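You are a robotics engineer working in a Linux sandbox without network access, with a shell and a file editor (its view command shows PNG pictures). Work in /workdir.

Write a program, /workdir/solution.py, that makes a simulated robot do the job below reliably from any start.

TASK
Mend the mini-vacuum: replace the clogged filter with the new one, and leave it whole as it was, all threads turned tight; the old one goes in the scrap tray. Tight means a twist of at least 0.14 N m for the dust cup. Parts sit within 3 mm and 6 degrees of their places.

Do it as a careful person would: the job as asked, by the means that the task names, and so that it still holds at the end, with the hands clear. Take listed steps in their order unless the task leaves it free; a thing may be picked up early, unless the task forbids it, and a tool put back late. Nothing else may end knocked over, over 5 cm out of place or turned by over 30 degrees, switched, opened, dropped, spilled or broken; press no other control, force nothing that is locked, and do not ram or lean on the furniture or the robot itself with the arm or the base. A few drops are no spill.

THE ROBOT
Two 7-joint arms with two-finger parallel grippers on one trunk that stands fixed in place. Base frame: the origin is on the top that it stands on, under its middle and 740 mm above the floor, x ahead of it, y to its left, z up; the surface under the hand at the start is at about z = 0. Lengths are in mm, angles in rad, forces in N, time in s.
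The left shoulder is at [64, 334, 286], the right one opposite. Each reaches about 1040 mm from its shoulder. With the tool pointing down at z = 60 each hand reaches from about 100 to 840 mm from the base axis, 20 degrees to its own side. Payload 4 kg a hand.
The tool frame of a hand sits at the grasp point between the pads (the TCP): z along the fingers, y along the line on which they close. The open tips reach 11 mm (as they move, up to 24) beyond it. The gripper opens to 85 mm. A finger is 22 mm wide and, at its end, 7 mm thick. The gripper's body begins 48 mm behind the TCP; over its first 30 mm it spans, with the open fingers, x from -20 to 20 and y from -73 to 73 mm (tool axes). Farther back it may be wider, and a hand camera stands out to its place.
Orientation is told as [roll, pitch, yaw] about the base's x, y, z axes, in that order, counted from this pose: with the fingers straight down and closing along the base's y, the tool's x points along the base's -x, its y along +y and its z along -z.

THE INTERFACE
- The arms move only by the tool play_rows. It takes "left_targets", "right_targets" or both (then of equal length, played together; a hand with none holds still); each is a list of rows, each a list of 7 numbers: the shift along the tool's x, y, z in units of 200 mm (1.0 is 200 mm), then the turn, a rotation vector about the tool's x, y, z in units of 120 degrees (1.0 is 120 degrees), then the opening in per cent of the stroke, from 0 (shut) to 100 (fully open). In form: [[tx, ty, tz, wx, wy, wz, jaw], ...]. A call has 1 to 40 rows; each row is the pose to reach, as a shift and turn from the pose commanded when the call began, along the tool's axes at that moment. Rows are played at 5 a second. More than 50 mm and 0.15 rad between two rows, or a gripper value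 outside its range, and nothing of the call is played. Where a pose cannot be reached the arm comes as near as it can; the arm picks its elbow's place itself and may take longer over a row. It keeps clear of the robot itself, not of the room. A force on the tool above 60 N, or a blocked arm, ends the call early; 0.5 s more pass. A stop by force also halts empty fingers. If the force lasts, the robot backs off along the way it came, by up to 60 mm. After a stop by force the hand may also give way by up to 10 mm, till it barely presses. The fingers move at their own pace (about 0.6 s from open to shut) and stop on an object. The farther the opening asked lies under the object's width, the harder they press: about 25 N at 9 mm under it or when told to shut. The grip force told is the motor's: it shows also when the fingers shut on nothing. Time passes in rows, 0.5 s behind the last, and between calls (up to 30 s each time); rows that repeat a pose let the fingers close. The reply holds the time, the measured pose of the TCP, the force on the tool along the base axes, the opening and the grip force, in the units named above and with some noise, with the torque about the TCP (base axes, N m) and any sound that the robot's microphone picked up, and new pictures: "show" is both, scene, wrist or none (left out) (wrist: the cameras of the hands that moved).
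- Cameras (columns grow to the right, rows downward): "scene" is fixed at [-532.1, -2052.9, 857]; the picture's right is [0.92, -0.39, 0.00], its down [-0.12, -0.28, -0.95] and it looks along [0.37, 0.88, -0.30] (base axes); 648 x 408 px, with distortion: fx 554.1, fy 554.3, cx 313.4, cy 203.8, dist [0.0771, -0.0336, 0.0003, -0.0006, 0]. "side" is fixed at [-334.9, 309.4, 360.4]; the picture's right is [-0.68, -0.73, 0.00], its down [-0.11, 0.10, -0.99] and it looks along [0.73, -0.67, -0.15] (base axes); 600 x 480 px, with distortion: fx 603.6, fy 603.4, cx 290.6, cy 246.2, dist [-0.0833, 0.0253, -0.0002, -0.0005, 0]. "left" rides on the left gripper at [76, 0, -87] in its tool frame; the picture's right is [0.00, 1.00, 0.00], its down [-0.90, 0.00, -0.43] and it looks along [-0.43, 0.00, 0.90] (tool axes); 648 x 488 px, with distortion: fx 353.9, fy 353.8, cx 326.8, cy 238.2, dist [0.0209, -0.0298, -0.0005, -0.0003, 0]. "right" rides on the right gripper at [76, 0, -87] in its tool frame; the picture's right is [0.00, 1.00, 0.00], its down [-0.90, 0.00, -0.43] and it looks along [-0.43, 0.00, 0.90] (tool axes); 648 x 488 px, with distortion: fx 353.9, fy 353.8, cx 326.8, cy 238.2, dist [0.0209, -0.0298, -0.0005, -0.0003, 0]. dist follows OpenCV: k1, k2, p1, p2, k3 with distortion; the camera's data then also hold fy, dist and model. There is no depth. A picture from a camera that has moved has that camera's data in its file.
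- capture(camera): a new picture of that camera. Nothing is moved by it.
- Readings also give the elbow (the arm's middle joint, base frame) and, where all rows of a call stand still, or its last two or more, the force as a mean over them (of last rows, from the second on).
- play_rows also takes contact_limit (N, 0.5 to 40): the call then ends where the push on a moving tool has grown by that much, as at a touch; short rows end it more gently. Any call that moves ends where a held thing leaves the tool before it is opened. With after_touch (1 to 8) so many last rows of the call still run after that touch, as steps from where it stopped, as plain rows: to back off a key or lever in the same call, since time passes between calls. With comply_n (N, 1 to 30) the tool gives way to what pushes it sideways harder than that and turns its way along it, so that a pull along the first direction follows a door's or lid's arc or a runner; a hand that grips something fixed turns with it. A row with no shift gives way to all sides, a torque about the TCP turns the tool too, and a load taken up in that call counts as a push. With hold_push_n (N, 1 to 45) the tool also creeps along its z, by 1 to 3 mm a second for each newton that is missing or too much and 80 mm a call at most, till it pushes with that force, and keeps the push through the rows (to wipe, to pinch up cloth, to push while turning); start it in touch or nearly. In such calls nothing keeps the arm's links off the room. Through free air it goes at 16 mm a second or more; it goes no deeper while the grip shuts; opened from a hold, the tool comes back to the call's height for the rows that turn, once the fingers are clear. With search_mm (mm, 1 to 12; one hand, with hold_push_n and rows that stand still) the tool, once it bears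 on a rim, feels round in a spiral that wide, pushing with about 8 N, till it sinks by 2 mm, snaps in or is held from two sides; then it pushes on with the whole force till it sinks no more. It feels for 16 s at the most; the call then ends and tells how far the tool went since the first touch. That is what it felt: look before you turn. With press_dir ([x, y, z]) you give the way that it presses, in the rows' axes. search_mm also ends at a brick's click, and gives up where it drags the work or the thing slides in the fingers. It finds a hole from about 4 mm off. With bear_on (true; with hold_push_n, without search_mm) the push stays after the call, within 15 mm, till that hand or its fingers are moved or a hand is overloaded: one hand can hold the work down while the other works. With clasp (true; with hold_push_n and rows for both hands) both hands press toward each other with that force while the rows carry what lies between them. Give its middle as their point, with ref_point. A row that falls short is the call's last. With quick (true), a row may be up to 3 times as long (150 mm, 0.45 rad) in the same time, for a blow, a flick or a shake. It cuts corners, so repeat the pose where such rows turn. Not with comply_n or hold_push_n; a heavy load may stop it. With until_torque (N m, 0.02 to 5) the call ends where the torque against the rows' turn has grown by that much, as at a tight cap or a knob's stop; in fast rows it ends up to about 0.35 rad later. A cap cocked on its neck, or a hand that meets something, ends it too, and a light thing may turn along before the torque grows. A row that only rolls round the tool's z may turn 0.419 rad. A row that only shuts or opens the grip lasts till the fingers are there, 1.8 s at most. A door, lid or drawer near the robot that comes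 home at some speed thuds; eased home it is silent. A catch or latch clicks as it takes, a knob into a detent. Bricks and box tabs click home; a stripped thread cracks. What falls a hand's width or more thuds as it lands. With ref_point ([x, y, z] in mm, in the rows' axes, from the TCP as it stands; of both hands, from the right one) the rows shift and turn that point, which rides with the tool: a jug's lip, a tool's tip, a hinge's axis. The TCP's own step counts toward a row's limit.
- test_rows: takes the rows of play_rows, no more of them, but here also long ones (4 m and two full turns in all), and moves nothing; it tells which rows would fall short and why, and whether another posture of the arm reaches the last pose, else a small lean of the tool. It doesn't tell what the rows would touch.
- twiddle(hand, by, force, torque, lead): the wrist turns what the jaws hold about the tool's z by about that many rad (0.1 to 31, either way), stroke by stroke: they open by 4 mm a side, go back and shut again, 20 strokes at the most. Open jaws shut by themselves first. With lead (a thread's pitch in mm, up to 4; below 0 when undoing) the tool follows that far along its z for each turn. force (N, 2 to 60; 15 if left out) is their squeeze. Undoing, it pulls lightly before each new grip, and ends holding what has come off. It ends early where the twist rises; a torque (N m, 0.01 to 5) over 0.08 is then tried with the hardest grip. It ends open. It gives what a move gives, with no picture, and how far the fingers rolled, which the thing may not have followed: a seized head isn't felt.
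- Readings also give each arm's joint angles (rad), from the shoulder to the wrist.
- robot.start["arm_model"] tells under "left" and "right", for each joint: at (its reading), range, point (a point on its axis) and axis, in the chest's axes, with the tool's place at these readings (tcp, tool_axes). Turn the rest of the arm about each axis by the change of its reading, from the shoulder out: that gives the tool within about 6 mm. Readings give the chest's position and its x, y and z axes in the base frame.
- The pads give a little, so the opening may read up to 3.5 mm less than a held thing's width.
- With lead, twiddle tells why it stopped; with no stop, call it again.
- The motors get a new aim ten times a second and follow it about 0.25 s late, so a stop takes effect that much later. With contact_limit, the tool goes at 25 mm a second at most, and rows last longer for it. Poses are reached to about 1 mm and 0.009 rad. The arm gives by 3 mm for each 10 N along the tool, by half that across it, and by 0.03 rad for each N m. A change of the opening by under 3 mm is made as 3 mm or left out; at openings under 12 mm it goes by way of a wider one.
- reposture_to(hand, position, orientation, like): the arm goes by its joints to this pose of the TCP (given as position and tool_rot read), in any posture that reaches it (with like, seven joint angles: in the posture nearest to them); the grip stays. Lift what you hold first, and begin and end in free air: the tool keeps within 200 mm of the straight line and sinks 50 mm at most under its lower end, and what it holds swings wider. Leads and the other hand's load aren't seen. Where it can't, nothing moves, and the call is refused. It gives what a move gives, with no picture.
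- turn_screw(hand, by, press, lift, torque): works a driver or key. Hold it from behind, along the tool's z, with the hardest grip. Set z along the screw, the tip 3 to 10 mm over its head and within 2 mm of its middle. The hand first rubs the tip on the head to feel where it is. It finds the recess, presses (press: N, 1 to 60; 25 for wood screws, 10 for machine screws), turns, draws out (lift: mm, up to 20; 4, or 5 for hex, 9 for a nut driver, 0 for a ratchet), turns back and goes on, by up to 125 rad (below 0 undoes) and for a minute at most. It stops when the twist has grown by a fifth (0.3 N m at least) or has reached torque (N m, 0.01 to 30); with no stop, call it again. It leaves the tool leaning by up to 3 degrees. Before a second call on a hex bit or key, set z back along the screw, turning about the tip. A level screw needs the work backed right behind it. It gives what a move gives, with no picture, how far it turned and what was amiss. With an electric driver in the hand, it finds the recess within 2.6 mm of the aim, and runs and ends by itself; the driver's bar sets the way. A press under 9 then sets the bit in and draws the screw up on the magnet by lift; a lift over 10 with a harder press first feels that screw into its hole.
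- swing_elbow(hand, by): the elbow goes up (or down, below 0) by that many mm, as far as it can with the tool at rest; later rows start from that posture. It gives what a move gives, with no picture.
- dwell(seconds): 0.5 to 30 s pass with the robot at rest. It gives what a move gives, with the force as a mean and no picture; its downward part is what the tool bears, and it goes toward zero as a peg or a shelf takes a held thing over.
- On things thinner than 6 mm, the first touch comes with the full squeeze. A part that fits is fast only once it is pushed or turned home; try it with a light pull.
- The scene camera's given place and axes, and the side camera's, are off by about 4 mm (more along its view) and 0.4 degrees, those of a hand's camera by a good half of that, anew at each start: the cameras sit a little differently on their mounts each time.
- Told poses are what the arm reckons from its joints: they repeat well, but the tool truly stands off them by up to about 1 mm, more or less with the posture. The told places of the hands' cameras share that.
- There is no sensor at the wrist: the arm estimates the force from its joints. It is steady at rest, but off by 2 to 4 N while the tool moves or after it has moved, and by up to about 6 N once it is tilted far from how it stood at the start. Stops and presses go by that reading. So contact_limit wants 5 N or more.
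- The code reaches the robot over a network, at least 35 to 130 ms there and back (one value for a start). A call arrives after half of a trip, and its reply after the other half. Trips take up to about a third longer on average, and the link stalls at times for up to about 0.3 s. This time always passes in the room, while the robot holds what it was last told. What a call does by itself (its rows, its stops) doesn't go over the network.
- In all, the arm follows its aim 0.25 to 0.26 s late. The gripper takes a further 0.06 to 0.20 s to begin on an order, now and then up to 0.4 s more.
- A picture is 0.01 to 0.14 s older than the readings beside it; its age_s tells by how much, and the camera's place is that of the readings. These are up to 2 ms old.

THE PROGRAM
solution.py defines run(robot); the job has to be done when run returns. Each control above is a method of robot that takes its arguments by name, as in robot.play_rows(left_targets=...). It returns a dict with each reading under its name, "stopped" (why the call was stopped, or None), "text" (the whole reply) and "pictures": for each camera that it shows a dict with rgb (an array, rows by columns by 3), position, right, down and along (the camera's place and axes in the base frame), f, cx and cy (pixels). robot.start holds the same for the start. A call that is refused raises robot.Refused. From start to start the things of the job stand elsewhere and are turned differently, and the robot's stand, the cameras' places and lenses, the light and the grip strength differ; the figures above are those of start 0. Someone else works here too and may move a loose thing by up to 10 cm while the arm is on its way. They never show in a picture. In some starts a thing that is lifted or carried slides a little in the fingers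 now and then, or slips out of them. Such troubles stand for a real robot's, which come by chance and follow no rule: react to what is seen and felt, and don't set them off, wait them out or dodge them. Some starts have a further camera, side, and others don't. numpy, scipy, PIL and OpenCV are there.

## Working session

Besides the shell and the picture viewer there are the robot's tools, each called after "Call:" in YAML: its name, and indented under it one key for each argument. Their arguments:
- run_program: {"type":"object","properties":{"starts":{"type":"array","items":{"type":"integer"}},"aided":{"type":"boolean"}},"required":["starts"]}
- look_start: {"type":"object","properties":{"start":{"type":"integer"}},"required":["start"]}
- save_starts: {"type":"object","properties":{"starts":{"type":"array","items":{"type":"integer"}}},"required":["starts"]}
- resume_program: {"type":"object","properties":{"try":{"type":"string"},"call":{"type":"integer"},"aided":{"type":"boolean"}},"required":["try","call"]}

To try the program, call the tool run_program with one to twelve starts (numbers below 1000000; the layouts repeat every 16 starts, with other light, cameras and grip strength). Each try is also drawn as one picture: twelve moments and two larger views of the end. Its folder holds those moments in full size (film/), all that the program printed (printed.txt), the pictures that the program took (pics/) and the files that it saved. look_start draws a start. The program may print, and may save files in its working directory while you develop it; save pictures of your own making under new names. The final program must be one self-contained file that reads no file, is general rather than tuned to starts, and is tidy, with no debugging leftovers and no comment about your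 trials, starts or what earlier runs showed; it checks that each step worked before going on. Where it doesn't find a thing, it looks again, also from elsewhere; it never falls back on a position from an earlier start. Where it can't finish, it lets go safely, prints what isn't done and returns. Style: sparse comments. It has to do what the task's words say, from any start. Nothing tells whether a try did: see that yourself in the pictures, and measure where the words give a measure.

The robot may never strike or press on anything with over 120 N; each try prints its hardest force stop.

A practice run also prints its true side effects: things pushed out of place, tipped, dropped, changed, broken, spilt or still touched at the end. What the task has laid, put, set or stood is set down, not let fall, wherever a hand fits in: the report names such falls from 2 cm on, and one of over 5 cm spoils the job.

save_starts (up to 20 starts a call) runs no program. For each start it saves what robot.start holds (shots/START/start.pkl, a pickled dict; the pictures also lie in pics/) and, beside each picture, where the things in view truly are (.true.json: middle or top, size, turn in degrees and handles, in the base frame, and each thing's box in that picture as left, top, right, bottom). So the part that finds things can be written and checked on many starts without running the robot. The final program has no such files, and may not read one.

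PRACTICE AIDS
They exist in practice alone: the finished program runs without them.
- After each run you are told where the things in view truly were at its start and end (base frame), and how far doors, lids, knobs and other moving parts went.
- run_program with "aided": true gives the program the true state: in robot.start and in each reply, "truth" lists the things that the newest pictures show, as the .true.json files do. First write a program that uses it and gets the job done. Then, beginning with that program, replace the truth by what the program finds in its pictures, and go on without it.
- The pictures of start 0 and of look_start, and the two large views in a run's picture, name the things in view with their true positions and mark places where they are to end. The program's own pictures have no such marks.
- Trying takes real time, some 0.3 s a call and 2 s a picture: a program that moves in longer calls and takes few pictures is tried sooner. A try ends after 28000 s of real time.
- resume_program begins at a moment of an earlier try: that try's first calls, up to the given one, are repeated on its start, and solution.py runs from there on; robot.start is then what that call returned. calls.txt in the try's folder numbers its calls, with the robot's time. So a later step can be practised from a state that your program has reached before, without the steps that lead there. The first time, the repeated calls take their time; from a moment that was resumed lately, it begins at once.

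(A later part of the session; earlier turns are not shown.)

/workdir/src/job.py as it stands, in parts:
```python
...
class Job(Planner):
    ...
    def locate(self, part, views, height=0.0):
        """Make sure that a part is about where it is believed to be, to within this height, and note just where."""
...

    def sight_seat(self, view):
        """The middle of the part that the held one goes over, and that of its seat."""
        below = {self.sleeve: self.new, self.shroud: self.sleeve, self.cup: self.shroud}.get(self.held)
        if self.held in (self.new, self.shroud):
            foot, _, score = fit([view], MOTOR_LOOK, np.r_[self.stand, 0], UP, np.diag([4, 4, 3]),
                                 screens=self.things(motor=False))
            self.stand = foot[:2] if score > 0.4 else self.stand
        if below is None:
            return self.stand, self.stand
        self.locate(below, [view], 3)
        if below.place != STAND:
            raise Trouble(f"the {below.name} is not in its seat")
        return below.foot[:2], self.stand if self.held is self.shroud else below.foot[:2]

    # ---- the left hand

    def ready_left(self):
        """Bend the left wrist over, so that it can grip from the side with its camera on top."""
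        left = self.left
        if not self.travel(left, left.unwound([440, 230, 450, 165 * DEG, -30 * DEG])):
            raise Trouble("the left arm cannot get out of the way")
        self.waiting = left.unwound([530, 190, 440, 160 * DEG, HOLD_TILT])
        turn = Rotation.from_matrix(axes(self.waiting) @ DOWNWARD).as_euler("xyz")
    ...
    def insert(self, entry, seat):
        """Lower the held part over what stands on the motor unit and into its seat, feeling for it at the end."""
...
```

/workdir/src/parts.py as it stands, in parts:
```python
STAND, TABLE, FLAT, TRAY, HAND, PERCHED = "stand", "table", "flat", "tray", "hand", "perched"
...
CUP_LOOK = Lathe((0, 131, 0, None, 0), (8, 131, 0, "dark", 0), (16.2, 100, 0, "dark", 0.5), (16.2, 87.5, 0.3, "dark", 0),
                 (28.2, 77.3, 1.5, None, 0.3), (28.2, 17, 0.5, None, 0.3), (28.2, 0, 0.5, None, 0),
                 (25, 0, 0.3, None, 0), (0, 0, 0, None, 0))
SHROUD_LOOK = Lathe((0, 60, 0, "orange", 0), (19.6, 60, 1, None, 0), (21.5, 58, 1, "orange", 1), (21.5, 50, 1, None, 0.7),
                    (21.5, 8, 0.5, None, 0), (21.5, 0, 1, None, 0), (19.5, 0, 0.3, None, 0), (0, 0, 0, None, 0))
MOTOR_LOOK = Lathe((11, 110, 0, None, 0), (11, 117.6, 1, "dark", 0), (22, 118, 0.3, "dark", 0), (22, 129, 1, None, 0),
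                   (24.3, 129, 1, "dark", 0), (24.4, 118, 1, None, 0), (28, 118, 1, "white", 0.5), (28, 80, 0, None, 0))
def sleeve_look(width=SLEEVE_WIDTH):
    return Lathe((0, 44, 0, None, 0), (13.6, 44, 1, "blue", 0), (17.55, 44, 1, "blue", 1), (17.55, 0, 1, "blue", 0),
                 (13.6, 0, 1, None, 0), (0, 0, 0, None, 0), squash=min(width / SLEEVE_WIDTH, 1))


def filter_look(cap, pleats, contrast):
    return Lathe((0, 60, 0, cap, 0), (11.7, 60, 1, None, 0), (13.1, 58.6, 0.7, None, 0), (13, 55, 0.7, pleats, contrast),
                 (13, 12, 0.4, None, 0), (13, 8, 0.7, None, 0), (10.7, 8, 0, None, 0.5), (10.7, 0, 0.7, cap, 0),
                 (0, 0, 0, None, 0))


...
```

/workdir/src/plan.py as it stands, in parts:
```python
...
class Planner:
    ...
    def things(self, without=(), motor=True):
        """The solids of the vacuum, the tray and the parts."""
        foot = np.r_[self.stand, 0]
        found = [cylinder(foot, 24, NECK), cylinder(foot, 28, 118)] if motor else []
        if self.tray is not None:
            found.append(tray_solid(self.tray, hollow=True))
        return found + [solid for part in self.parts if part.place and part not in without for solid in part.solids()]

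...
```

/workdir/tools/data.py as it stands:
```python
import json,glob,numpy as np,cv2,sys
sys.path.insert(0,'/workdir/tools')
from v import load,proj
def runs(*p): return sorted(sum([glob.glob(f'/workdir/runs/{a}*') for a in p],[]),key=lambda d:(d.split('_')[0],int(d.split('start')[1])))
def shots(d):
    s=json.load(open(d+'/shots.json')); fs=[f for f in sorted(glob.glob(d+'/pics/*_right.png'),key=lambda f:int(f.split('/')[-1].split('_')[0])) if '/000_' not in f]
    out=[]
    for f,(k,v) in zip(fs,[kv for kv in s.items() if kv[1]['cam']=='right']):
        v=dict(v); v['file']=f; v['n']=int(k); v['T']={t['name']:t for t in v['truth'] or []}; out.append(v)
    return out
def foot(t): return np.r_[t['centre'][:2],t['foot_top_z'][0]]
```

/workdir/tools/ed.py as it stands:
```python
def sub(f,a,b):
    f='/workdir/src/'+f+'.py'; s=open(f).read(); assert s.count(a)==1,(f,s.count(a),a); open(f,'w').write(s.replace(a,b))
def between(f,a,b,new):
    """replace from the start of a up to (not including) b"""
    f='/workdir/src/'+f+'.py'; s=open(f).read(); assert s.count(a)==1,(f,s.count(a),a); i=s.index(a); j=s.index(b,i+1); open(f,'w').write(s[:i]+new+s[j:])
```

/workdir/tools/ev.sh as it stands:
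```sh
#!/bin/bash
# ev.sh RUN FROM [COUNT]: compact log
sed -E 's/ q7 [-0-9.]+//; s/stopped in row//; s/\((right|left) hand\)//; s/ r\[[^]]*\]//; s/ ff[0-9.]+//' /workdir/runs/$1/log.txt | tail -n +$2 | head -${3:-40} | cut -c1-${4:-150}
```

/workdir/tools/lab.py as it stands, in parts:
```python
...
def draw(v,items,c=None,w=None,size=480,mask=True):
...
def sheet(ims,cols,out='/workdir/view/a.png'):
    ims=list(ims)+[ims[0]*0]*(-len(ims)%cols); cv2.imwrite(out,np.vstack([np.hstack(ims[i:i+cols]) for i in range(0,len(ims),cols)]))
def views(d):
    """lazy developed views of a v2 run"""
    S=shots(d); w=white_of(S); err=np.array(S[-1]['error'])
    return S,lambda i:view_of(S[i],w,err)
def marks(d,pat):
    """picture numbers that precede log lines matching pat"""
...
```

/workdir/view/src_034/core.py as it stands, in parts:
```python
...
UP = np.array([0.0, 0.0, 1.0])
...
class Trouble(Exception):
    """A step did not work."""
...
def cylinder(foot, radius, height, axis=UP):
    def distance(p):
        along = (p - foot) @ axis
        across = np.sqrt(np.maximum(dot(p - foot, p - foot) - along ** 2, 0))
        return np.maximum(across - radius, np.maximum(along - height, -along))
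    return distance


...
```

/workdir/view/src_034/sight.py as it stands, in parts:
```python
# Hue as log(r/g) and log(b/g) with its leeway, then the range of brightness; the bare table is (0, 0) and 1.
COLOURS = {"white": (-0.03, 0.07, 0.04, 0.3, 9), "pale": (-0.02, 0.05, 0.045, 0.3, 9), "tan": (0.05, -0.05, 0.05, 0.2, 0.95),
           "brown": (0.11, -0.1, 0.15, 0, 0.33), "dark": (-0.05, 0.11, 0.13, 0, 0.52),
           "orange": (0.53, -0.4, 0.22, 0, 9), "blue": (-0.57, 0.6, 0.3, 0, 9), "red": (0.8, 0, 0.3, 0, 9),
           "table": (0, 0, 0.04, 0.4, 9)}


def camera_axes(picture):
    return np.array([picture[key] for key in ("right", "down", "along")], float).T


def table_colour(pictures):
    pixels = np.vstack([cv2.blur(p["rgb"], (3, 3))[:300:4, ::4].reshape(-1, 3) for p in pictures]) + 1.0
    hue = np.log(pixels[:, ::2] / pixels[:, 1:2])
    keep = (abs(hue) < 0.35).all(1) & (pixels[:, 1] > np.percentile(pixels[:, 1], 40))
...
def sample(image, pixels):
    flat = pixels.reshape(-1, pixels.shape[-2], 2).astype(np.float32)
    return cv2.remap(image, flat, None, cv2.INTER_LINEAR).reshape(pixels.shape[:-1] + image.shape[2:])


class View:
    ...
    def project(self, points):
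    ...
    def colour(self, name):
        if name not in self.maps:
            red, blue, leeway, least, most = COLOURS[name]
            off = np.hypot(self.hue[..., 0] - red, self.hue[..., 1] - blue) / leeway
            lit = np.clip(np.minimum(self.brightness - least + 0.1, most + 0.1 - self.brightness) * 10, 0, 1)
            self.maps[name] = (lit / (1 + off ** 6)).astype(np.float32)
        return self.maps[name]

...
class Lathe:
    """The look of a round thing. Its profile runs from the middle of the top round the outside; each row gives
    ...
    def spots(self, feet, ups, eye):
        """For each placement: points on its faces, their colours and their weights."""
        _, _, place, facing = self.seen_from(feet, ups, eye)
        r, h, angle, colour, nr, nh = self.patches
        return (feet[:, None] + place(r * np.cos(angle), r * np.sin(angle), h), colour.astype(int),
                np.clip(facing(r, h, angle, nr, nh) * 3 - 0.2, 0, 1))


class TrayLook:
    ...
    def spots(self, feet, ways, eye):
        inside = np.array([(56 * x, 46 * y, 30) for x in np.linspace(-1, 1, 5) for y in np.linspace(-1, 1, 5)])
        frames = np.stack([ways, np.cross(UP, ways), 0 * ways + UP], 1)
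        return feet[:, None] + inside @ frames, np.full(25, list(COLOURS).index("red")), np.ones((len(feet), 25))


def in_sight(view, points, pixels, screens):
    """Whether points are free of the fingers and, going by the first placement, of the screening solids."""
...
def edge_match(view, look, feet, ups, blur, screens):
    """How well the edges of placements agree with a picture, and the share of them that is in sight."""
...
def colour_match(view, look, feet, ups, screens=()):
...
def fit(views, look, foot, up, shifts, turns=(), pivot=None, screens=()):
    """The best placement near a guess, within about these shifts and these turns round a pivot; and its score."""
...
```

View /workdir/view/a.png

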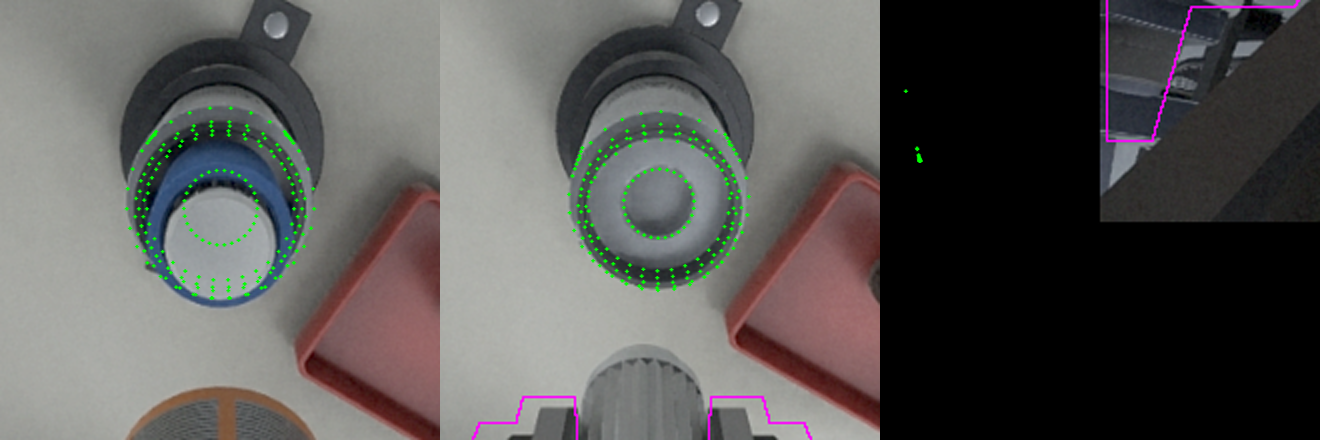

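```bash
cd /workdir && for d in runs/038_start*; do echo -n "${d#runs/038_start}: "; awk '/since the first touch/{match($0,/touch: \[[^]]*\]/); s=s" "substr($0,RSTART+7,RLENGTH-7)} /^   insert/{printf "%s%s%s| ", substr($2,1,3), ($4=="True"?"":" F"), s; s=""}' $d/log.txt | cut -c1-200; echo; done; cat > /tmp/t.py <<'EOF'
import sys; sys.path.insert(0,'/workdir/tools')
from lab import *
COLOURS['grey']=(-0.04,0.09,0.09,0,9)
def mk(floor,wall,outer):
    return Lathe((11, 110, 0, None, 0), (11, 117.6, 1, floor, 0), (22, 118, 0.3, wall, 0), (22, 129, 1, None, 0),
                   (24.3, 129, 1, outer, 0), (24.4, 118, 1, None, 0), (28, 118, 1, "white", 0.5), (28, 80, 0, None, 0))
L={'old':MOTOR_LOOK,'grey':mk('grey','dark','dark'),'none':mk(None,'dark','dark')}
res={}
for d in runs('038','033'):
    S,V=views(d)
    for k,l in marks(d,r'^   seat'):
        T=S[k]['T']; 
        if 'vacuum motor unit' not in T: continue
        held=[n for n in ('new filter','mesh shroud') if n in T and T[n]['centre'][2]>200]
        if not held: continue
        v=V(k); t=np.r_[T['vacuum motor unit']['centre'][:2],0]
        scr=[cylinder(foot(T[n]),r,h) for n,r,h in (('new filter',13,60),('foam sleeve',17.5,44),('mesh shroud',21.5,60)) if n in T]
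        o=f"{d[-6:]} {k} {held[0][:3]}"
        for n,look in L.items():
            f,_,sc=fit([v],look,t+[1.5,-1,0],UP,np.diag([4,4,3]),screens=scr)
            o+=f" | {sc:.2f} {np.round(f-t,1)}"
        print(o)
EOF
python3 /tmp/t.py | head -50
```

```text
200: new| foa| mes| dus| 

201: new| foa F| foa| mes| dus| 

202: new| foa F| foa| mes [-4.9, -0.4, -11.2]| dus| 

203: new| foa| mes [-2.3, -1.8, -11.0]| dus| 

204: new| foa| new F [0.9, -0.1, 0.0] [-1.6, 0.0, 0.2]| new F [-0.1, 0.9, 0.3] [-0.3, 0.7, 0.2]| new F [-0.1, -0.5, 0.6] [-3.2, -1.2, -0.4]| new F [-0.3, 0.3, 0.2] [-1.7, -0.5, -0.2]| new [-2.4, -1.2, 0.0]

205: new| foa| mes [-1.8, -2.2, -10.8]| dus| 

206: new| foa| mes [-2.7, -0.4, -10.9]| dus [0.2, 0.4, -1.0] [0.2, 0.7, -0.8]| 

207: new| foa| mes| dus| 

209: new| foa| mes [-2.9, -3.5, -11.0]| dus| 

211: new| foa| mes| dus| 

212: new| foa| mes [0.4, -3.1, -10.7]| dus| 

214: new| foa| mes [0.5, -1.8, -10.5]| dus| 

start0 30 new | 0.68 [0.5 0.1 0.3] | 0.86 [0.5 0.1 0.3] | 0.84 [0.5 0.1 0.3]
start0 41 mes | 0.36 [6.8 0.  0.1] | 0.37 [ 6.8 -0.  -0.2] | 0.34 [ 3.6 -1.5  0.8]
start2 30 new | 0.65 [ 0.1 -0.8 -0.1] | 0.89 [-0.2 -0.9 -0.5] | 0.84 [-0.2 -0.9 -0.5]
start2 41 mes | 0.37 [5.1 3.6 0. ] | 0.35 [5.  3.5 0.4] | 0.30 [-0.1 -0.6  0.2]
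start7 30 new | 0.72 [ 0.6  0.8 -0.6] | 0.83 [ 0.5  0.8 -0.6] | 0.81 [ 0.7  0.9 -0.5]
start7 41 mes | 0.42 [ 6.3  1.4 -0.2] | 0.39 [ 5.9 -2.8 -1.5] | 0.37 [ 2.3 -2.9 -1.7]
start9 30 new | 0.50 [-0.6  0.2  0.2] | 0.94 [-0.6  0.2 -0.1] | 0.88 [-0.7  0.2 -0.1]
tart13 30 new | 0.55 [-0.  -0.1  0.4] | 0.90 [-0.   0.1  0.6] | 0.85 [-0.   0.   0.4]
art118 30 new | 0.66 [ 0.2  0.4 -1.2] | 0.89 [ 0.2  0.5 -1.3] | 0.87 [ 0.1  0.4 -1.3]
art200 30 new | 0.48 [ 0.1 -0.5  0.1] | 0.88 [ 0.1 -0.5 -0.1] | 0.76 [ 0.1 -0.4  0.1]
art200 41 mes | 0.35 [5.3 2.4 0.2] | 0.32 [4.9 3.2 0.6] | 0.34 [ 4.7 -1.6  0.7]
art201 30 new | 0.55 [-0.2  0.3 -0.2] | 0.90 [-0.4  0.2 -0.6] | 0.86 [-0.4  0.2 -0.6]
art201 44 mes | 0.64 [-0.1  0.3 -0.1] | 0.63 [0.1 0.3 0.5] | 0.40 [ 3.7 -0.3  0.1]
art202 30 new | 0.56 [0.8 0.5 0.3] | 0.87 [ 0.7  0.5 -0.2] | 0.83 [ 0.7  0.5 -0.1]
art202 44 mes | 0.46 [0.4 0.3 0. ] | 0.45 [ 0.5  0.4 -0.3] | 0.35 [0.3 0.3 0.2]
art203 30 new | 0.65 [-0.5 -0.  -1.4] | 0.86 [-0.6  0.  -1.5] | 0.84 [-0.5 -0.  -1.5]
art203 41 mes | 0.51 [5.5 2.6 1. ] | 0.48 [5.3 2.4 0.6] | 0.35 [ 3.4 -1.9  1.1]
art204 30 new | 0.65 [ 0.1  0.1 -1.1] | 0.89 [-0.   0.1 -1.3] | 0.86 [ 0.1  0.1 -1.2]
art204 47 mes | 0.43 [ 6.3  3.3 -0.6] | 0.40 [ 6.3  3.3 -1.1] | 0.33 [0.8 0.6 0.7]
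art204 59 new | 0.49 [0.4 0.3 0.2] | 0.86 [ 0.3  0.2 -0.2] | 0.83 [ 0.2  0.2 -0.4]
art204 61 new | 0.48 [0.7 0.1 0. ] | 0.89 [ 0.7  0.1 -0.2] | 0.85 [ 0.8  0.2 -0. ]
art204 63 new | 0.49 [ 0.5  1.1 -0. ] | 0.89 [ 0.4  1.1 -0.4] | 0.86 [ 0.4  1.1 -0.4]
art204 70 new | 0.55 [1.3 0.9 0.2] | 0.91 [ 1.   0.8 -0.6] | 0.87 [ 1.1  0.8 -0.4]
art204 72 new | 0.57 [0.7 0.5 0.3] | 0.90 [ 0.5  0.4 -0.1] | 0.86 [ 0.5  0.4 -0. ]
art204 83 mes | 0.54 [1.2 1.1 0.2] | 0.45 [ 1.3  1.1 -0.1] | 0.40 [ 3.1 -1.3  0.5]
art204 85 mes | 0.39 [ 3.3  0.6 -0.1] | 0.36 [ 6.6 -0.4  0.2] | 0.40 [ 2.9 -2.1 -0.9]
art204 87 mes | 0.44 [1.2 0.2 0.3] | 0.38 [1.3 0.2 0.1] | 0.51 [0.8 0.1 0.2]
art204 99 new | 0.59 [ 1.4  0.3 -0.1] | 0.87 [ 1.3  0.2 -0.7] | 0.84 [ 1.3  0.2 -0.7]
art204 113 mes | 0.35 [6.3 3.  0.7] | 0.37 [8.5 2.3 0.2] | 0.28 [0.7 0.6 0.1]
art204 115 mes | 0.37 [ 3.2  0.8 -0.2] | 0.27 [ 3.3  0.8 -0.1] | 0.41 [ 2.2 -1.9 -0.6]
art205 30 new | 0.51 [ 0.4  0.4 -0.1] | 0.90 [ 0.2  0.4 -1. ] | 0.85 [ 0.1  0.4 -1.1]
art205 41 mes | 0.70 [-0.3  0.  -1.9] | 0.68 [-0.2 -0.1 -1.9] | 0.67 [-0.2  0.  -1.6]
art206 31 new | 0.66 [ 2.1 -0.3  1.1] | 0.92 [ 2.1 -0.3  1.1] | 0.89 [ 2.  -0.3  1. ]
art206 42 mes | 0.37 [ 7.4  3.  -0.5] | 0.34 [5.8 3.8 0.2] | 0.25 [ 1.7 -0.1  0.9]
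art207 30 new | 0.69 [-1.5 -0.  -0.8] | 0.91 [-1.6 -0.1 -1.1] | 0.90 [-1.6 -0.1 -1.1]
art207 41 mes | 0.56 [-0.   0.1 -0.1] | 0.50 [ 0.1 -0.  -0.4] | 0.37 [ 3.3 -1.3  0.9]
art209 30 new | 0.49 [ 0.2 -0.4 -0.2] | 0.90 [ 0.2 -0.4 -0.6] | 0.86 [ 0.2 -0.4 -0.6]
art209 41 mes | 0.43 [ 3.7 -1.2  0. ] | 0.42 [ 7.8  0.6 -0.2] | 0.36 [ 3.9 -1.9  0.7]
art211 30 new | 0.67 [ 0.2 -0.2 -0.3] | 0.92 [ 0.  -0.3 -0.7] | 0.90 [ 0.1 -0.2 -0.5]
art211 41 mes | 0.39 [6.6 3.5 0.2] | 0.36 [ 7.3  2.8 -1.1] | 0.32 [ 0.5 -0.4  0. ]
art212 30 new | 0.67 [-0.4  0.3 -0.9] | 0.91 [-0.6  0.2 -1.2] | 0.89 [-0.5  0.3 -1.1]
art212 41 mes | 0.55 [0.1 0.7 0.1] | 0.48 [ 0.4  0.7 -0.1] | 0.37 [ 3.  -0.7  0.8]
art214 30 new | 0.68 [-0.7  0.1 -0.6] | 0.90 [-0.8 -0.  -0.7] | 0.87 [-0.8 -0.  -0.8]
art214 41 mes | 0.43 [4.7 3.6 0.1] | 0.49 [ 0.3 -0.1 -0.2] | 0.38 [ 1.4 -2.6 -0.5]
```

```bash
cd /workdir && python3 - <<'EOF'
import sys; sys.path.insert(0,'/workdir/tools')
from ed import *
sub('sight','''"table": (0, 0, 0.04, 0.4, 9)}''','''"grey": (-0.04, 0.09, 0.09, 0, 9), "table": (0, 0, 0.04, 0.4, 9)}''')
sub('parts','(11, 117.6, 1, "dark", 0)','(11, 117.6, 1, "grey", 0)')
between('job','    def sight_seat(','    # ---- the left hand','''    def sight_seat(self, view):
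        """The middle of the part that the held one goes over, and that of its seat."""
        if self.held is self.new:
            foot, _, score = fit([view], MOTOR_LOOK, np.r_[self.stand, 0], UP, np.diag([5, 5, 3]),
                                 screens=self.things(motor=False))
            self.stand = foot[:2] if score > 0.6 else self.stand
            return self.stand, self.stand
        below = {self.sleeve: self.new, self.shroud: self.sleeve, self.cup: self.shroud}[self.held]
        self.locate(below, [view], 3)
        if below.place != STAND:
            raise Trouble(f"the {below.name} is not in its seat")
        entry = below.foot[:2]
        return entry, (entry + self.stand) / 2 if self.held is self.shroud else entry

''')
EOF
for s in 201 202; do n=$(grep -n "round_out" runs/038_start$s/log.txt | head -1 | cut -d: -f1); tools/ev.sh 038_start$s $((n-3)) 24 | grep -vE "travel<|rise<"; echo; done; tools/ev.sh 038_start206 90 8 220;  tools/ev.sh 038_start211 208 70 | grep -vE "travel<|rise<|overview"
```

```text
   held foam sleeve 0.85 0.86 in[-1.6 0.2 39.8] slant-1.1 hand at[202.8 -220.0 202.5] ax[0.00 -0.00 1.00] err[-0.1 -0.1 -1.5] t1
   locate new filter 0.76 stand at[229.7 -199.1 110.0] err[-0.3 0.9 0.0] t0
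   seat 0.76 229.7 -199.1 0.0 0.0
142 t238 R  round_out<slip_over p[230.9 -198.8 217.6] F[-0.2 -1.3 -0.1] o20.5
143 t239 R  round_out<slip_over p[230.7 -198.7 208.5] F[0.7 -1.1 -0.2] o20.5
144 t241 R  round_out<slip_over p[230.7 -198.8 208.4] F[0.7 -1.4 -0.3] o32.4
145 t242 R  round_out<slip_over p[230.6 -198.0 205.5] F[1.6 -1.8 1.5] o32.4
146 t244 R  grip<round_out p[230.3 -198.2 205.6] F[1.0 -1.4 -0.3] o35.6
147 PIC#36 watch_held<slip_over foam sleeve [231, -198, 190] y-82 t5
   held foam sleeve 0.65 0.97 in[-1.4 0.0 38.2] slant-6.2 hand at[229.7 -198.6 167.4] ax[0.08 0.05 1.00] err[0.3 0.6 -0.7] t5
   insert foam sleeve False off 0.0 0.6 49.4
149 PIC#37 watch_held<fit_on foam sleeve [231, -198, 227] y-82 t5
   held foam sleeve 0.99 0.99 in[-1.3 0.0 38.0] slant-6.4 hand at[230.3 -199.3 203.9] ax[0.08 0.05 1.00] err[1.0 -0.1 -1.2] t5
152 PIC#38 watch_held<fit_on foam sleeve [211, -168, 226] y-178 t1
   held foam sleeve 1.02 1.02 in[-1.4 0.1 38.1] slant-6.4 hand at[210.7 -167.8 203.1] ax[-0.00 -0.00 1.00] err[-0.3 0.2 -0.9] t1
   locate new filter 0.70 stand at[229.6 -199.5 110.0] err[-0.4 0.5 0.0] t0
   seat 0.70 229.6 -199.5 0.0 0.0
153 t252 R  hook_on<slip_over p[239.3 -215.9 217.6] F[0.2 0.2 0.7] o35.6
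154 t257 R  hook_on<slip_over p[227.7 -196.9 198.0] F[-0.7 -0.4 -0.2] o35.6
155 PIC#39 watch_held<slip_over foam sleeve [229, -199, 183] y-178 t1
   held foam sleeve 1.03 1.03 in[-1.3 0.1 38.0] slant-6.4 hand at[229.1 -199.5 160.1] ax[0.00 0.00 1.00] err[0.1 -0.5 -0.9] t1
156 t258 R  slip_over<fit_on p[227.8 -196.9 198.0] F[-0.7 -0.4 -0.4] o35.6

   held foam sleeve 0.87 0.87 in[-1.4 -0.1 38.7] slant-1.4 hand at[297.2 -303.3 202.4] ax[-0.00 -0.00 1.00] err[0.2 0.6 -0.6] t1
   locate new filter 0.79 stand at[331.1 -299.3 110.0] err[0.1 0.7 0.0] t0
   seat 0.79 331.1 -299.3 0.0 0.0
142 t260 R  round_out<slip_over p[331.7 -299.8 216.5] F[-0.8 0.5 -0.5] o19.9
143 t262 R  round_out<slip_over p[331.8 -299.6 207.9] F[-0.1 1.9 0.6] o19.9  7 : TOUCH
144 t263 R  round_out<slip_over p[331.7 -299.5 207.9] F[-0.2 1.9 0.1] o32.4
145 t265 R  round_out<slip_over p[332.0 -299.5 206.1] F[-0.4 1.4 1.9] o32.4
146 t266 R  grip<round_out p[331.8 -299.5 205.9] F[-0.6 1.2 0.3] o35.5
147 PIC#36 watch_held<slip_over foam sleeve [334, -299, 190] y-84 t7
   held foam sleeve 0.55 0.98 in[-1.2 -0.0 38.2] slant-9.9 hand at[331.7 -299.7 167.7] ax[0.14 0.02 0.99] err[0.8 -0.2 -0.6] t7
   insert foam sleeve False off 0.6 -0.4 49.7
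149 PIC#37 watch_held<fit_on foam sleeve [334, -300, 225] y-84 t7
   held foam sleeve 1.01 1.01 in[-1.3 -0.0 38.2] slant-10.0 hand at[331.7 -299.9 203.2] ax[0.14 0.02 0.99] err[0.9 0.6 -0.0] t7
152 PIC#38 watch_held<fit_on foam sleeve [307, -331, 225] y-36 t1
   held foam sleeve 0.94 0.95 in[-1.2 -0.1 38.0] slant-10.1 hand at[307.4 -330.2 203.1] ax[-0.00 -0.00 1.00] err[0.4 0.8 0.1] t1
   locate new filter 0.73 stand at[330.8 -299.4 110.0] err[-0.2 0.6 0.0] t0
   seat 0.73 330.8 -299.4 0.0 0.0
153 t274 R  hook_on<slip_over p[340.4 -286.2 218.6] F[-0.6 1.6 -0.1] o35.5
154 t278 R  hook_on<slip_over p[327.4 -304.2 197.6] F[-0.4 1.0 0.6] o35.5
155 PIC#39 watch_held<slip_over foam sleeve [330, -300, 182] y-36 t1
   held foam sleeve 1.00 1.00 in[-1.2 0.0 38.1] slant-9.8 hand at[330.8 -299.8 159.9] ax[-0.01 -0.00 1.00] err[0.7 0.1 -0.1] t1
156 t280 R  slip_over<fit_on p[327.4 -304.1 197.8] F[-0.9 1.3 0.8] o35.5

   held foam sleeve 1.03 1.03 in[-0.4 -0.3 37.7] slant-0.5 hand at[231.0 -199.9 204.1] err[1.1 0.3 1.1] t0
85 t162 R  travel<go_above p[367.3 -230.3 121.5] F[-0.3 0.4 0.6] o35.2
86 PIC#20 watch_held<put foam sleeve [366, -230, 106] y-66 t1
   held foam sleeve 1.02 1.02 in[-0.4 -0.3 37.6] slant-0.6 hand at[367.0 -230.3 83.9] err[1.0 -0.2 -0.1] t1
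87 t166 R  lower<put p[367.2 -229.8 56.3] F[0.3 -0.2 -0.3] o20.5  15 : TOUCH
   lower False off 0.0 0.2 18.7
Trying again: something is in the way of the foam sleeve.
88 t168 R  rise<recover p[366.8 -229.4 123.1] F[0.8 0.2 -3.1] o19.8
   locate dust cup 0.67 table at[366.2 -244.1 0.0] err[0.2 -0.1 0.0] t0
177 t294 R  approach<grasp p[366.1 -244.5 84.3] F[1.4 0.7 -1.4] o74.4
178 t295 R  grip<grasp p[366.0 -244.4 84.6] F[1.2 1.0 -1.3] o55.5
179 t297 R  comes_free<lift p[366.0 -244.5 100.2] F[0.3 1.0 -1.5] o55.5
181 PIC#45 watch_held<lift dust cup [366, -244, 135] y-62 t0
   held dust cup 0.66 0.67 0.54 0.64 in[-0.2 0.2 83.4] slant-1.0 hand at[366.0 -244.4 86.7] ax[0.01 0.00 1.00] err[0.7 -0.2 1.7] t0
184 PIC#46 watch_held<fit_on dust cup [278, -205, 258] y88 t1
   held dust cup 0.70 0.70 0.63 0.49 in[-0.3 0.1 83.6] slant-0.9 hand at[277.5 -205.0 208.8] err[-0.4 0.2 0.8] t1
   locate mesh shroud 0.32 None at[230.4 -200.3 118.0] err[-0.6 -0.3 0.0] t0
   seat 0.32 None None
Trying again: the mesh shroud is not where it was.
187 PIC#47 watch_held<put dust cup [352, -119, 134] y-2 t1
   held dust cup 0.69 0.69 0.59 0.66 in[-0.3 0.2 83.6] slant-0.9 hand at[352.2 -118.1 85.0] err[0.2 1.1 1.0] t1
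188 t315 R  lower<put p[351.5 -119.2 95.2] F[-0.2 0.3 -0.5] o55.5
189 t318 R  lower<put p[351.5 -118.6 84.8] F[-0.2 0.8 -0.4] o55.5  8 : TOUCH
   lower True off -0.4 0.6 1.2
190 t319 R  grip<let_go p[351.5 -118.6 84.8] F[0.3 0.9 -1.0] o74.1
192 PIC#48 put<set_aside dust cup [352, -118, 50] y-2 t0
   locate dust cup 0.81 table at[352.0 -118.5 0.0] err[-0.0 -0.5 0.0] t0
   search 39015 0.76 277.9 -343.3 0.0 | -0.52 0.85 0.00
   search 10261 0.27 224.5 -268.5 0.0 | 0.00 0.00 1.00
   search 10261 0.12 193.1 -303.7 60.0 | 0.00 0.00 -1.00
   search 79248 0.23 185.9 -261.8 21.5 | 0.87 -0.49 0.00
   search 20000 0.74 229.3 -199.0 118.0 | 0.03 -0.02 1.00
   find mesh shroud True stand at[229.3 -199.0 118.0] err[-1.7 1.0 0.0] t0
207 PIC#53 approach<grasp 
   locate dust cup 0.78 table at[351.5 -118.4 0.0] err[-0.5 -0.4 0.0] t0
208 t359 R  approach<grasp p[351.2 -118.3 127.2] F[1.1 1.4 -0.2] o74.1
209 PIC#54 approach<grasp 
   locate dust cup 0.72 table at[352.0 -118.2 0.0] err[-0.0 -0.2 0.0] t0
210 t361 R  approach<grasp p[352.5 -117.7 85.3] F[0.5 2.0 -0.2] o74.1
211 t363 R  grip<grasp p[352.2 -117.6 85.2] F[0.6 1.9 -0.1] o56.1
212 t364 R  comes_free<lift p[352.5 -117.9 100.4] F[0.0 1.9 -2.6] o56.1
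214 PIC#55 watch_held<lift dust cup [351, -119, 135] y-2 t0
   held dust cup 0.62 0.63 0.58 0.59 in[-1.3 0.2 84.7] slant-0.8 hand at[351.1 -119.5 85.8] err[0.5 0.0 0.8] t0
217 PIC#56 watch_held<fit_on dust cup [274, -220, 258] y88 t1
   held dust cup 0.69 0.69 0.67 0.50 in[-1.4 -0.1 84.5] slant-1.0 hand at[273.2 -219.7 209.1] ax[-0.00 -0.00 1.00] err[-1.0 0.3 1.1] t1
   locate mesh shroud 0.36 None at[229.3 -199.0 118.0] err[-1.7 1.0 0.0] t0
   seat 0.36 None None
Trying again: the mesh shroud is not where it was.
220 PIC#57 watch_held<put dust cup [352, -118, 134] y16 t1
   held dust cup 0.64 0.64 0.48 0.63 in[-1.3 0.0 84.2] slant-1.0 hand at[352.9 -117.5 85.2] ax[-0.00 -0.00 1.00] err[0.8 0.5 1.2] t1
221 t380 R  lower<put p[352.1 -118.2 96.6] F[1.1 1.9 -1.2] o56.1
222 t383 R  lower<put p[351.9 -117.9 85.3] F[1.2 0.1 -0.4] o56.1  8 : TOUCH
   lower True off -0.2 0.4 1.1
223 t384 R  grip<let_go p[352.1 -118.6 85.3] F[1.1 1.1 -1.2] o74.1
225 PIC#58 put<set_aside dust cup [352, -118, 50] y16 t0
   locate dust cup 0.77 table at[352.6 -118.5 0.0] err[0.6 -0.5 0.0] t0
```

```bash
cd /workdir && cat > /tmp/t.py <<'EOF'
import sys; sys.path.insert(0,'/workdir/tools')
from lab import *
ims=[]
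for d,k in (('211',46),('211',56),('200',46),('212',46)):
    S,V=views('/workdir/runs/038_start'+d)
    v=V(k); t=foot(S[k]['T']['mesh shroud']); print(k,S[k]['who'],t)
    ims.append(draw(v,[(SHROUD_LOOK,t,UP)],t+50*UP,110,350))
    e=edge_match(v,SHROUD_LOOK,t[None],UP[None],0,()); print(e,colour_match(v,SHROUD_LOOK,t[None],UP[None]), v.hue[tuple(v.project(t+60*UP).round().astype(int)[::-1])], v.brightness[tuple(v.project(t+60*UP).round().astype(int)[::-1])])
sheet(ims,4)
EOF
python3 /tmp/t.py; grep -h "locate mesh" runs/038_start*/log.txt | awk '{print $4}' | sort -n | head -30 | tr '\n' ' '; echo;  grep -h "  locate " runs/038_start*/log.txt | awk '$4<0.6{print $2,$4}' | sort | tr '\n' ';' | cut -c1-900
```

```text
46 watch_held<fit_on [ 231. -200.  118.]
(array([0.49]), array([1.])) [0.19] [ 0.61 -0.68] 0.68264115
56 watch_held<fit_on [ 231. -200.  118.]
(array([0.51]), array([1.])) [0.24] [ 0.62 -0.67] 0.66309965
46 watch_held<fit_on [ 231. -200.  118.]
(array([0.48]), array([1.])) [0.42] [ 0.62 -0.68] 0.58801764
46 watch_held<fit_on [ 281. -201.  118.]
(array([0.46]), array([1.])) [0.47] [ 0.61 -0.66] 0.6526176
0.05 0.32 0.36 0.41 0.45 0.47 0.48 0.49 0.53 0.54 0.56 0.57 0.58 0.60 0.61 0.64 0.64 0.64 0.70 0.70 0.71 0.72 0.76 0.77 0.79 0.80 0.83 0.84 0.84 0.85 
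dust 0.58;mesh 0.05;mesh 0.32;mesh 0.36;mesh 0.41;mesh 0.45;mesh 0.47;mesh 0.48;mesh 0.49;mesh 0.53;mesh 0.54;mesh 0.56;mesh 0.57;mesh 0.58;
```

View /workdir/view/a.png

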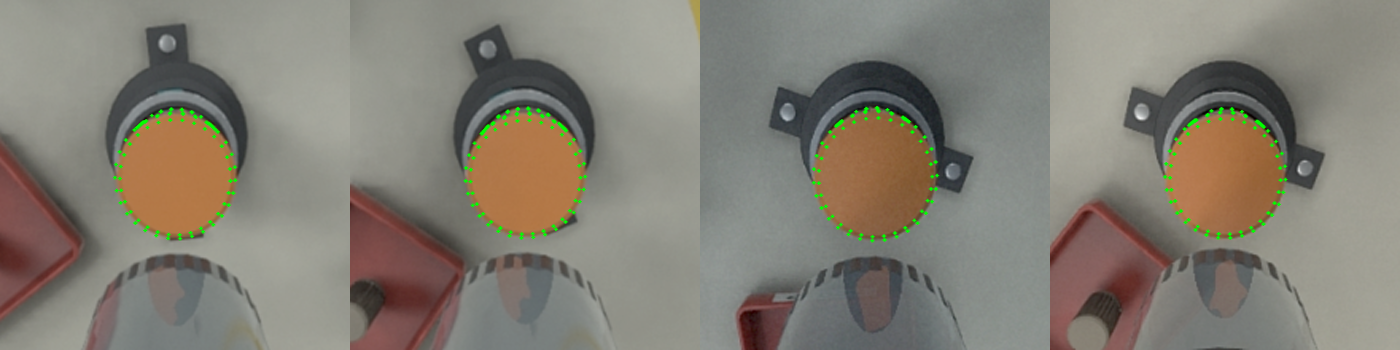

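```bash
cd /workdir && cat > /tmp/t.py <<'EOF'
import sys; sys.path.insert(0,'/workdir/tools')
from lab import *
import pickle
LK={'mesh shroud':SHROUD_LOOK,'foam sleeve':sleeve_look(),'clogged filter':filter_look("tan", "brown", 1),'new filter':filter_look("white", "pale", 0.7),'dust cup':CUP_LOOK}
DIM={'dust cup':(28,131),'mesh shroud':(21.5,60),'foam sleeve':(17.5,44),'clogged filter':(13,60),'new filter':(13,60)}
rows=[]
for d in runs('038','033','037','034'):
    S,V=views(d)
    for k in range(0,min(len(S),50),1):
        T=S[k]['T']; v=None
        for n,look in LK.items():
            if n not in T or T[n]['tilt']>3: continue
            f=foot(T[n])
            if 'dust cup' in T and n!='dust cup' and np.linalg.norm(foot(T['dust cup'])-f)<15: continue
            if 'mesh shroud' in T and n not in('dust cup','mesh shroud') and np.linalg.norm(foot(T['mesh shroud'])-f)<15: continue
            v=v or V(k)
            scr=[cylinder(foot(T[m]),*DIM[m]) for m in DIM if m in T and m!=n and not(np.linalg.norm(foot(T[m])-f)<15 and DIM[m][0]<DIM[n][0])]
            P,C,W=look.spots(f[None],UP[None],v.eye); px=v.project(P); w=(W*in_sight(v,P,px,scr))[0]
            H=sample(v.hue,px)[0]; B=sample(v.brightness,px)[0]
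            for c in set(C):
                m=(C==c)&(w>.3)
                if m.sum()>=4: rows.append((d[-9:],k,n,list(COLOURS)[c],*np.median(H[m],0),np.median(B[m]),np.mean(sample(v.colour(list(COLOURS)[c]),px)[0][m])))
pickle.dump(rows,open('/tmp/cols.pkl','wb'))
for key in sorted({r[2:4] for r in rows}):
    a=np.array([r[4:] for r in rows if r[2:4]==key]); print(key,len(a),COLOURS[key[1]])
    for i,nm in enumerate(('r','b','L','match')): print('   ',nm,np.percentile(a[:,i],[1,5,25,50,75,95,99]))
EOF
timeout 560 python3 /tmp/t.py
```

```text
('clogged filter', 'brown') 366 (0.11, -0.1, 0.15, 0, 0.33)
    r [-0.06  0.07  0.11  0.18  0.25  0.45  0.52]
    b [-0.19 -0.16 -0.11 -0.09 -0.06 -0.03  0.12]
    L [0.07 0.08 0.13 0.15 0.18 0.23 0.47]
    match [0.01 0.02 0.48 0.77 0.99 1.   1.  ]
('clogged filter', 'tan') 549 (0.05, -0.05, 0.05, 0.2, 0.95)
    r [-0.07  0.02  0.05  0.05  0.06  0.06  0.06]
    b [-0.06 -0.05 -0.05 -0.05 -0.04  0.02  0.18]
    L [0.3  0.46 0.58 0.68 0.73 0.8  0.82]
    match [0.3  0.43 0.98 1.   1.   1.   1.  ]
('dust cup', 'dark') 1087 (-0.05, 0.11, 0.13, 0, 0.52)
    r [-0.08 -0.07 -0.05 -0.04 -0.04 -0.03 -0.02]
    b [0.06 0.08 0.1  0.11 0.12 0.13 0.14]
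    L [0.15 0.18 0.23 0.25 0.28 0.36 0.41]
    match [0.82 0.89 0.95 0.98 0.99 1.   1.  ]
('foam sleeve', 'blue') 768 (-0.57, 0.6, 0.3, 0, 9)
    r [-0.58 -0.56 -0.52 -0.5  -0.48 -0.23 -0.03]
    b [0.09 0.38 0.58 0.6  0.61 0.62 0.63]
    L [0.29 0.31 0.36 0.41 0.47 0.55 0.74]
    match [0.35 0.46 0.69 0.82 0.93 1.   1.  ]
('mesh shroud', 'orange') 425 (0.53, -0.4, 0.22, 0, 9)
    r [0.29 0.37 0.48 0.53 0.58 0.62 0.63]
    b [-0.75 -0.7  -0.55 -0.39 -0.27 -0.14 -0.1 ]
    L [0.36 0.39 0.46 0.56 0.65 0.76 0.8 ]
    match [0.11 0.19 0.39 0.7  0.91 0.97 0.98]
('new filter', 'pale') 671 (-0.02, 0.05, 0.045, 0.3, 9)
    r [-0.59 -0.04 -0.01 -0.01  0.    0.02  0.12]
    b [-0.12 -0.01  0.01  0.02  0.03  0.09  0.63]
    L [0.23 0.35 0.43 0.48 0.54 0.67 0.75]
    match [0.   0.09 0.37 0.65 0.87 0.99 1.  ]
('new filter', 'white') 800 (-0.03, 0.07, 0.04, 0.3, 9)
    r [-0.58 -0.04 -0.03 -0.03 -0.02 -0.02  0.06]
    b [-0.05  0.06  0.07  0.07  0.08  0.08  0.9 ]
    L [0.06 0.42 1.12 1.24 1.32 1.44 1.53]
    match [0.   0.62 1.   1.   1.   1.   1.  ]
```

```bash
cd /workdir && python3 - <<'EOF'
import sys; sys.path.insert(0,'/workdir/tools')
from ed import *
between('sight','COLOURS = {','\n\ndef camera_axes','''COLOURS = {
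    "table": ((0, 0), 0.04, 0.4, 9),
    "white": ((-0.03, 0.07), 0.04, 0.3, 9),
    "pale": ((-0.02, 0.05), 0.045, 0.3, 9),
    "grey": ((-0.04, 0.09), 0.09, 0, 9),
    "dark": ((-0.05, 0.11), 0.13, 0, 0.52),
    "tan": ((0.05, -0.05), 0.05, 0.2, 0.95),
    "brown": ((0.11, -0.1), 0.15, 0, 0.33),
    "orange": ((0.54, -0.47), (0.2, 0.36), 0, 9),
    "blue": ((-0.54, 0.6), 0.3, 0, 9),
    "red": ((0.8, 0), 0.3, 0, 9),
}
''')
sub('sight','''            red, blue, leeway, least, most = COLOURS[name]
            off = np.hypot(self.hue[..., 0] - red, self.hue[..., 1] - blue) / leeway
''','''            hue, leeway, least, most = COLOURS[name]
            off = np.linalg.norm((self.hue - hue) / leeway, axis=-1)
''')
EOF
cat > /tmp/t.py <<'EOF'
import sys; sys.path.insert(0,'/workdir/tools')
from lab import *
for d in runs('038'):
    S,V=views(d); o=d[-3:]
    for k,l in marks(d,r'(locate|held) mesh shroud')[:9]:
        v=V(k); T=S[k]['T']
        if 'mesh shroud' not in T: continue
        f,_,sc=fit([v],SHROUD_LOOK,foot(T['mesh shroud']),UP,np.diag([2,2,2]))
        o+=f" {l[0]}{l.split()[3]}>{sc:.2f}"
    print(o)
EOF
python3 /tmp/t.py | head -12
```

```text
200 l1.00>0.95 l0.94>0.94 h0.49>0.57 h0.72>0.82 l0.96>0.97 l0.89>0.90 l0.60>0.73 h0.48>0.57 h0.52>0.60
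201 l1.00>0.97 l0.95>0.94 h0.57>0.67 h0.78>0.87 l0.88>0.95 l0.87>0.92 l0.72>0.86 h0.69>0.78 h0.55>0.64
202 l0.86>0.92 l0.86>0.93 h0.73>0.76 h0.47>0.60 l0.96>0.96 l0.95>0.98 l0.92>0.98 h0.60>0.69 h0.84>0.85
203 l0.96>0.95 l0.86>0.94 h0.93>0.90 h0.48>0.51 l0.93>0.94 l0.93>0.96 l0.87>0.98 h0.52>0.62 h0.97>0.99
204 l0.95>0.93 l0.83>0.94 h0.53>0.57 h0.45>0.53 l0.94>0.96 l0.97>0.97 l0.05>0.59 l0.91>0.92 l0.64>0.78
205 l0.96>0.94 l0.77>0.93 h0.38>0.50 h0.82>0.94 l0.84>1.01 l0.84>1.04 l0.70>1.01 h0.76>0.91 h0.35>0.51
206 l1.00>0.95 l0.91>0.93 h0.52>0.61 h0.41>0.49 l0.94>0.95 l0.79>0.82 l0.54>0.64 h0.40>0.51 h0.28>0.50
207 l0.97>0.95 l0.93>0.98 h0.50>0.58 h0.74>0.84 l0.91>0.93 l0.86>0.88 l0.64>0.75 h0.52>0.62 h0.49>0.58
209 l1.01>0.98 l0.86>0.94 h0.48>0.54 h0.49>0.50 l0.89>0.91 l0.92>0.94 l0.85>0.95 h0.41>0.48 h0.49>0.57
211 l1.00>0.97 l0.92>0.94 h0.55>0.66 h0.80>0.89 l0.94>0.97 l0.93>0.93 l0.70>0.81 h0.52>0.62 h0.53>0.65
212 l0.98>0.96 l0.91>0.99 h0.54>0.60 h0.33>0.43 l0.89>0.91 l0.93>0.95 l0.88>1.00 h0.47>0.58 h0.55>0.62
214 l1.00>0.97 l1.00>0.98 h0.57>0.64 h0.48>0.53 l0.98>0.98 l0.98>0.97 l1.03>1.04 h0.43>0.54 h0.51>0.57
```

```bash
cd /workdir && (DROP=4 MARGIN=2 timeout 560 python3 tools/fake.py 0 1 2 3 4 5 6 7 > /tmp/f1.txt 2>&1 &) ; DROP=4 MARGIN=2 timeout 560 python3 tools/fake.py 8 9 10 11 12 13 14 15 > /tmp/f2.txt 2>&1; sleep 20; cat /tmp/f1.txt /tmp/f2.txt | wc -l; cat /tmp/f1.txt /tmp/f2.txt | grep -c nodrop;  cat /tmp/f1.txt /tmp/f2.txt | grep FAIL | cut -c1-260 | head -30
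```

```text
64
0
0 [230.0, -200.0] 7s T246  t:mes(122,82)-114 DROP(133,51,36) [there is no clear way for the right hand.] [there is no clear way for the right hand.] [there is no clear way for the right hand.] [there is no clear way for the right hand.] [there is no clear way 
0 [230.0, -200.0] 9s T246  t:mes(122,82)-114 DROP(95,69,64) [there is no clear way for the right hand.] [there is no clear way for the right hand.] [there is no clear way for the right hand.] [there is no clear way for the right hand.] [there is no clear way f
1 [280.0, -200.0] 15s T202  t:foa-150 DROP(-149,-26,-122) FAIL Trouble('there is no clear way for the right hand')
1 [280.0, -200.0] 12s T191  t:new(30,119)-90 DROP(96,42,inv) [there is no clear way for the right hand.] [there is no clear way for the right hand.] [there is no clear way for the right hand.] [there is no clear way for the right hand.] [there is no clear way 
2 [230.0, -200.0] 6s T205  t:foa-144 DROP(147,-11,-156) FAIL Trouble('there is no clear way for the right hand')
3 [230.0, -200.0] 6s T233  t:mes-144 DROP(146,-15,11) FAIL Trouble('there is no clear way for the right hand')
4 [280.0, -200.0] 7s T168  t:clo-150/20 DROP(46,-115,inv) [there is no clear way for the right hand.] [there is no clear way for the right hand.] [there is no clear way for the right hand.] [there is no clear way for the right hand.] [there is no clear way for
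5 [280.0, -200.0] 7s T218  t:foa(-60,96)-102 DROP(-135,21,0) [there is no clear way for the right hand.] [there is no clear way for the right hand.] [there is no clear way for the right hand.] [there is no clear way for the right hand.] [there is no clear way 
5 [280.0, -200.0] 7s T205  t:foa-150 DROP(-68,80,146) FAIL Trouble('there is no clear way for the right hand')
6 [330.0, -200.0] 13s T202  t:foa-156 DROP(-113,77,-6) FAIL Trouble('there is no clear way for the right hand')
6 [330.0, -200.0] 13s T202  t:foa-156 DROP(-40,79,-42) FAIL Trouble('there is no clear way for the right hand')
7 [280.0, -300.0] 7s T276  t:dus(136,-114)168 DROP(122,-127,-62) [there is no clear way for the right hand.] [there is no clear way for the right hand.] [there is no clear way for the right hand.] [there is no clear way for the right hand.] [there is no clear 
8 [230.0, -200.0] 8s T258  t:dus63 DROP(145,-108,-104) FAIL Trouble('there is no clear way for the right hand')
9 [230.0, -200.0] 9s T192  t:new(79,19)-126 DROP(75,62,inv) [there is no clear way for the right hand.] [there is no clear way for the right hand.] [there is no clear way for the right hand.] [there is no clear way for the right hand.] [there is no clear way f
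9 [230.0, -200.0] 6s T214  t:foa(-60,96)-102 DROP(-115,50,-17) [there is no clear way for the right hand.] [there is no clear way for the right hand.] [there is no clear way for the right hand.] [there is no clear way for the right hand.] [there is no clear wa
9 [230.0, -200.0] 7s T214  t:foa(-60,96)-102 DROP(-45,102,-122) [there is no clear way for the right hand.] [there is no clear way for the right hand.] [there is no clear way for the right hand.] [there is no clear way for the right hand.] [there is no clear w
9 [230.0, -200.0] 7s T243  t:mes(136,96)-102 DROP(139,126,1) [there is no clear way for the right hand.] [there is no clear way for the right hand.] [there is no clear way for the right hand.] [there is no clear way for the right hand.] [there is no clear way 
10 [330.0, -300.0] 9s T194  t:new(1,-104)132 DROP(7,-202,156) [there is no clear way for the right hand.] [there is no clear way for the right hand.] [there is no clear way for the right hand.] [there is no clear way for the right hand.] [there is no clear way
10 [330.0, -300.0] 8s T204  t:foa-174 DROP(-23,89,-94) FAIL Trouble('there is no clear way for the right hand')
12 [330.0, -200.0] 9s T214  t:foa(-102,96)-102 DROP(-158,149,-100) [there is no clear way for the right hand.] [there is no clear way for the right hand.] [there is no clear way for the right hand.] [there is no clear way for the right hand.] [there is no clea
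12 [330.0, -200.0] 7s T269  t:dus(122,-128)180 DROP(67,-124,79) [there is no clear way for the right hand.] [there is no clear way for the right hand.] [there is no clear way for the right hand.] [there is no clear way for the right hand.] [there is no clear w
13 [280.0, -250.0] 8s T259  t:dus45 DROP(-27,-164,3) FAIL Trouble('there is no clear way for the right hand')
14 [230.0, -200.0] 14s T243  t:mes(136,54)-150 DROP(134,106,inv) [there is no clear way for the right hand.] [there is no clear way for the right hand.] [there is no clear way for the right hand.] [there is no clear way for the right hand.] [there is no clear 
15 [280.0, -200.0] 13s T233  t:mes-150 DROP(158,101,inv) FAIL Trouble('there is no clear way for the right hand')
```

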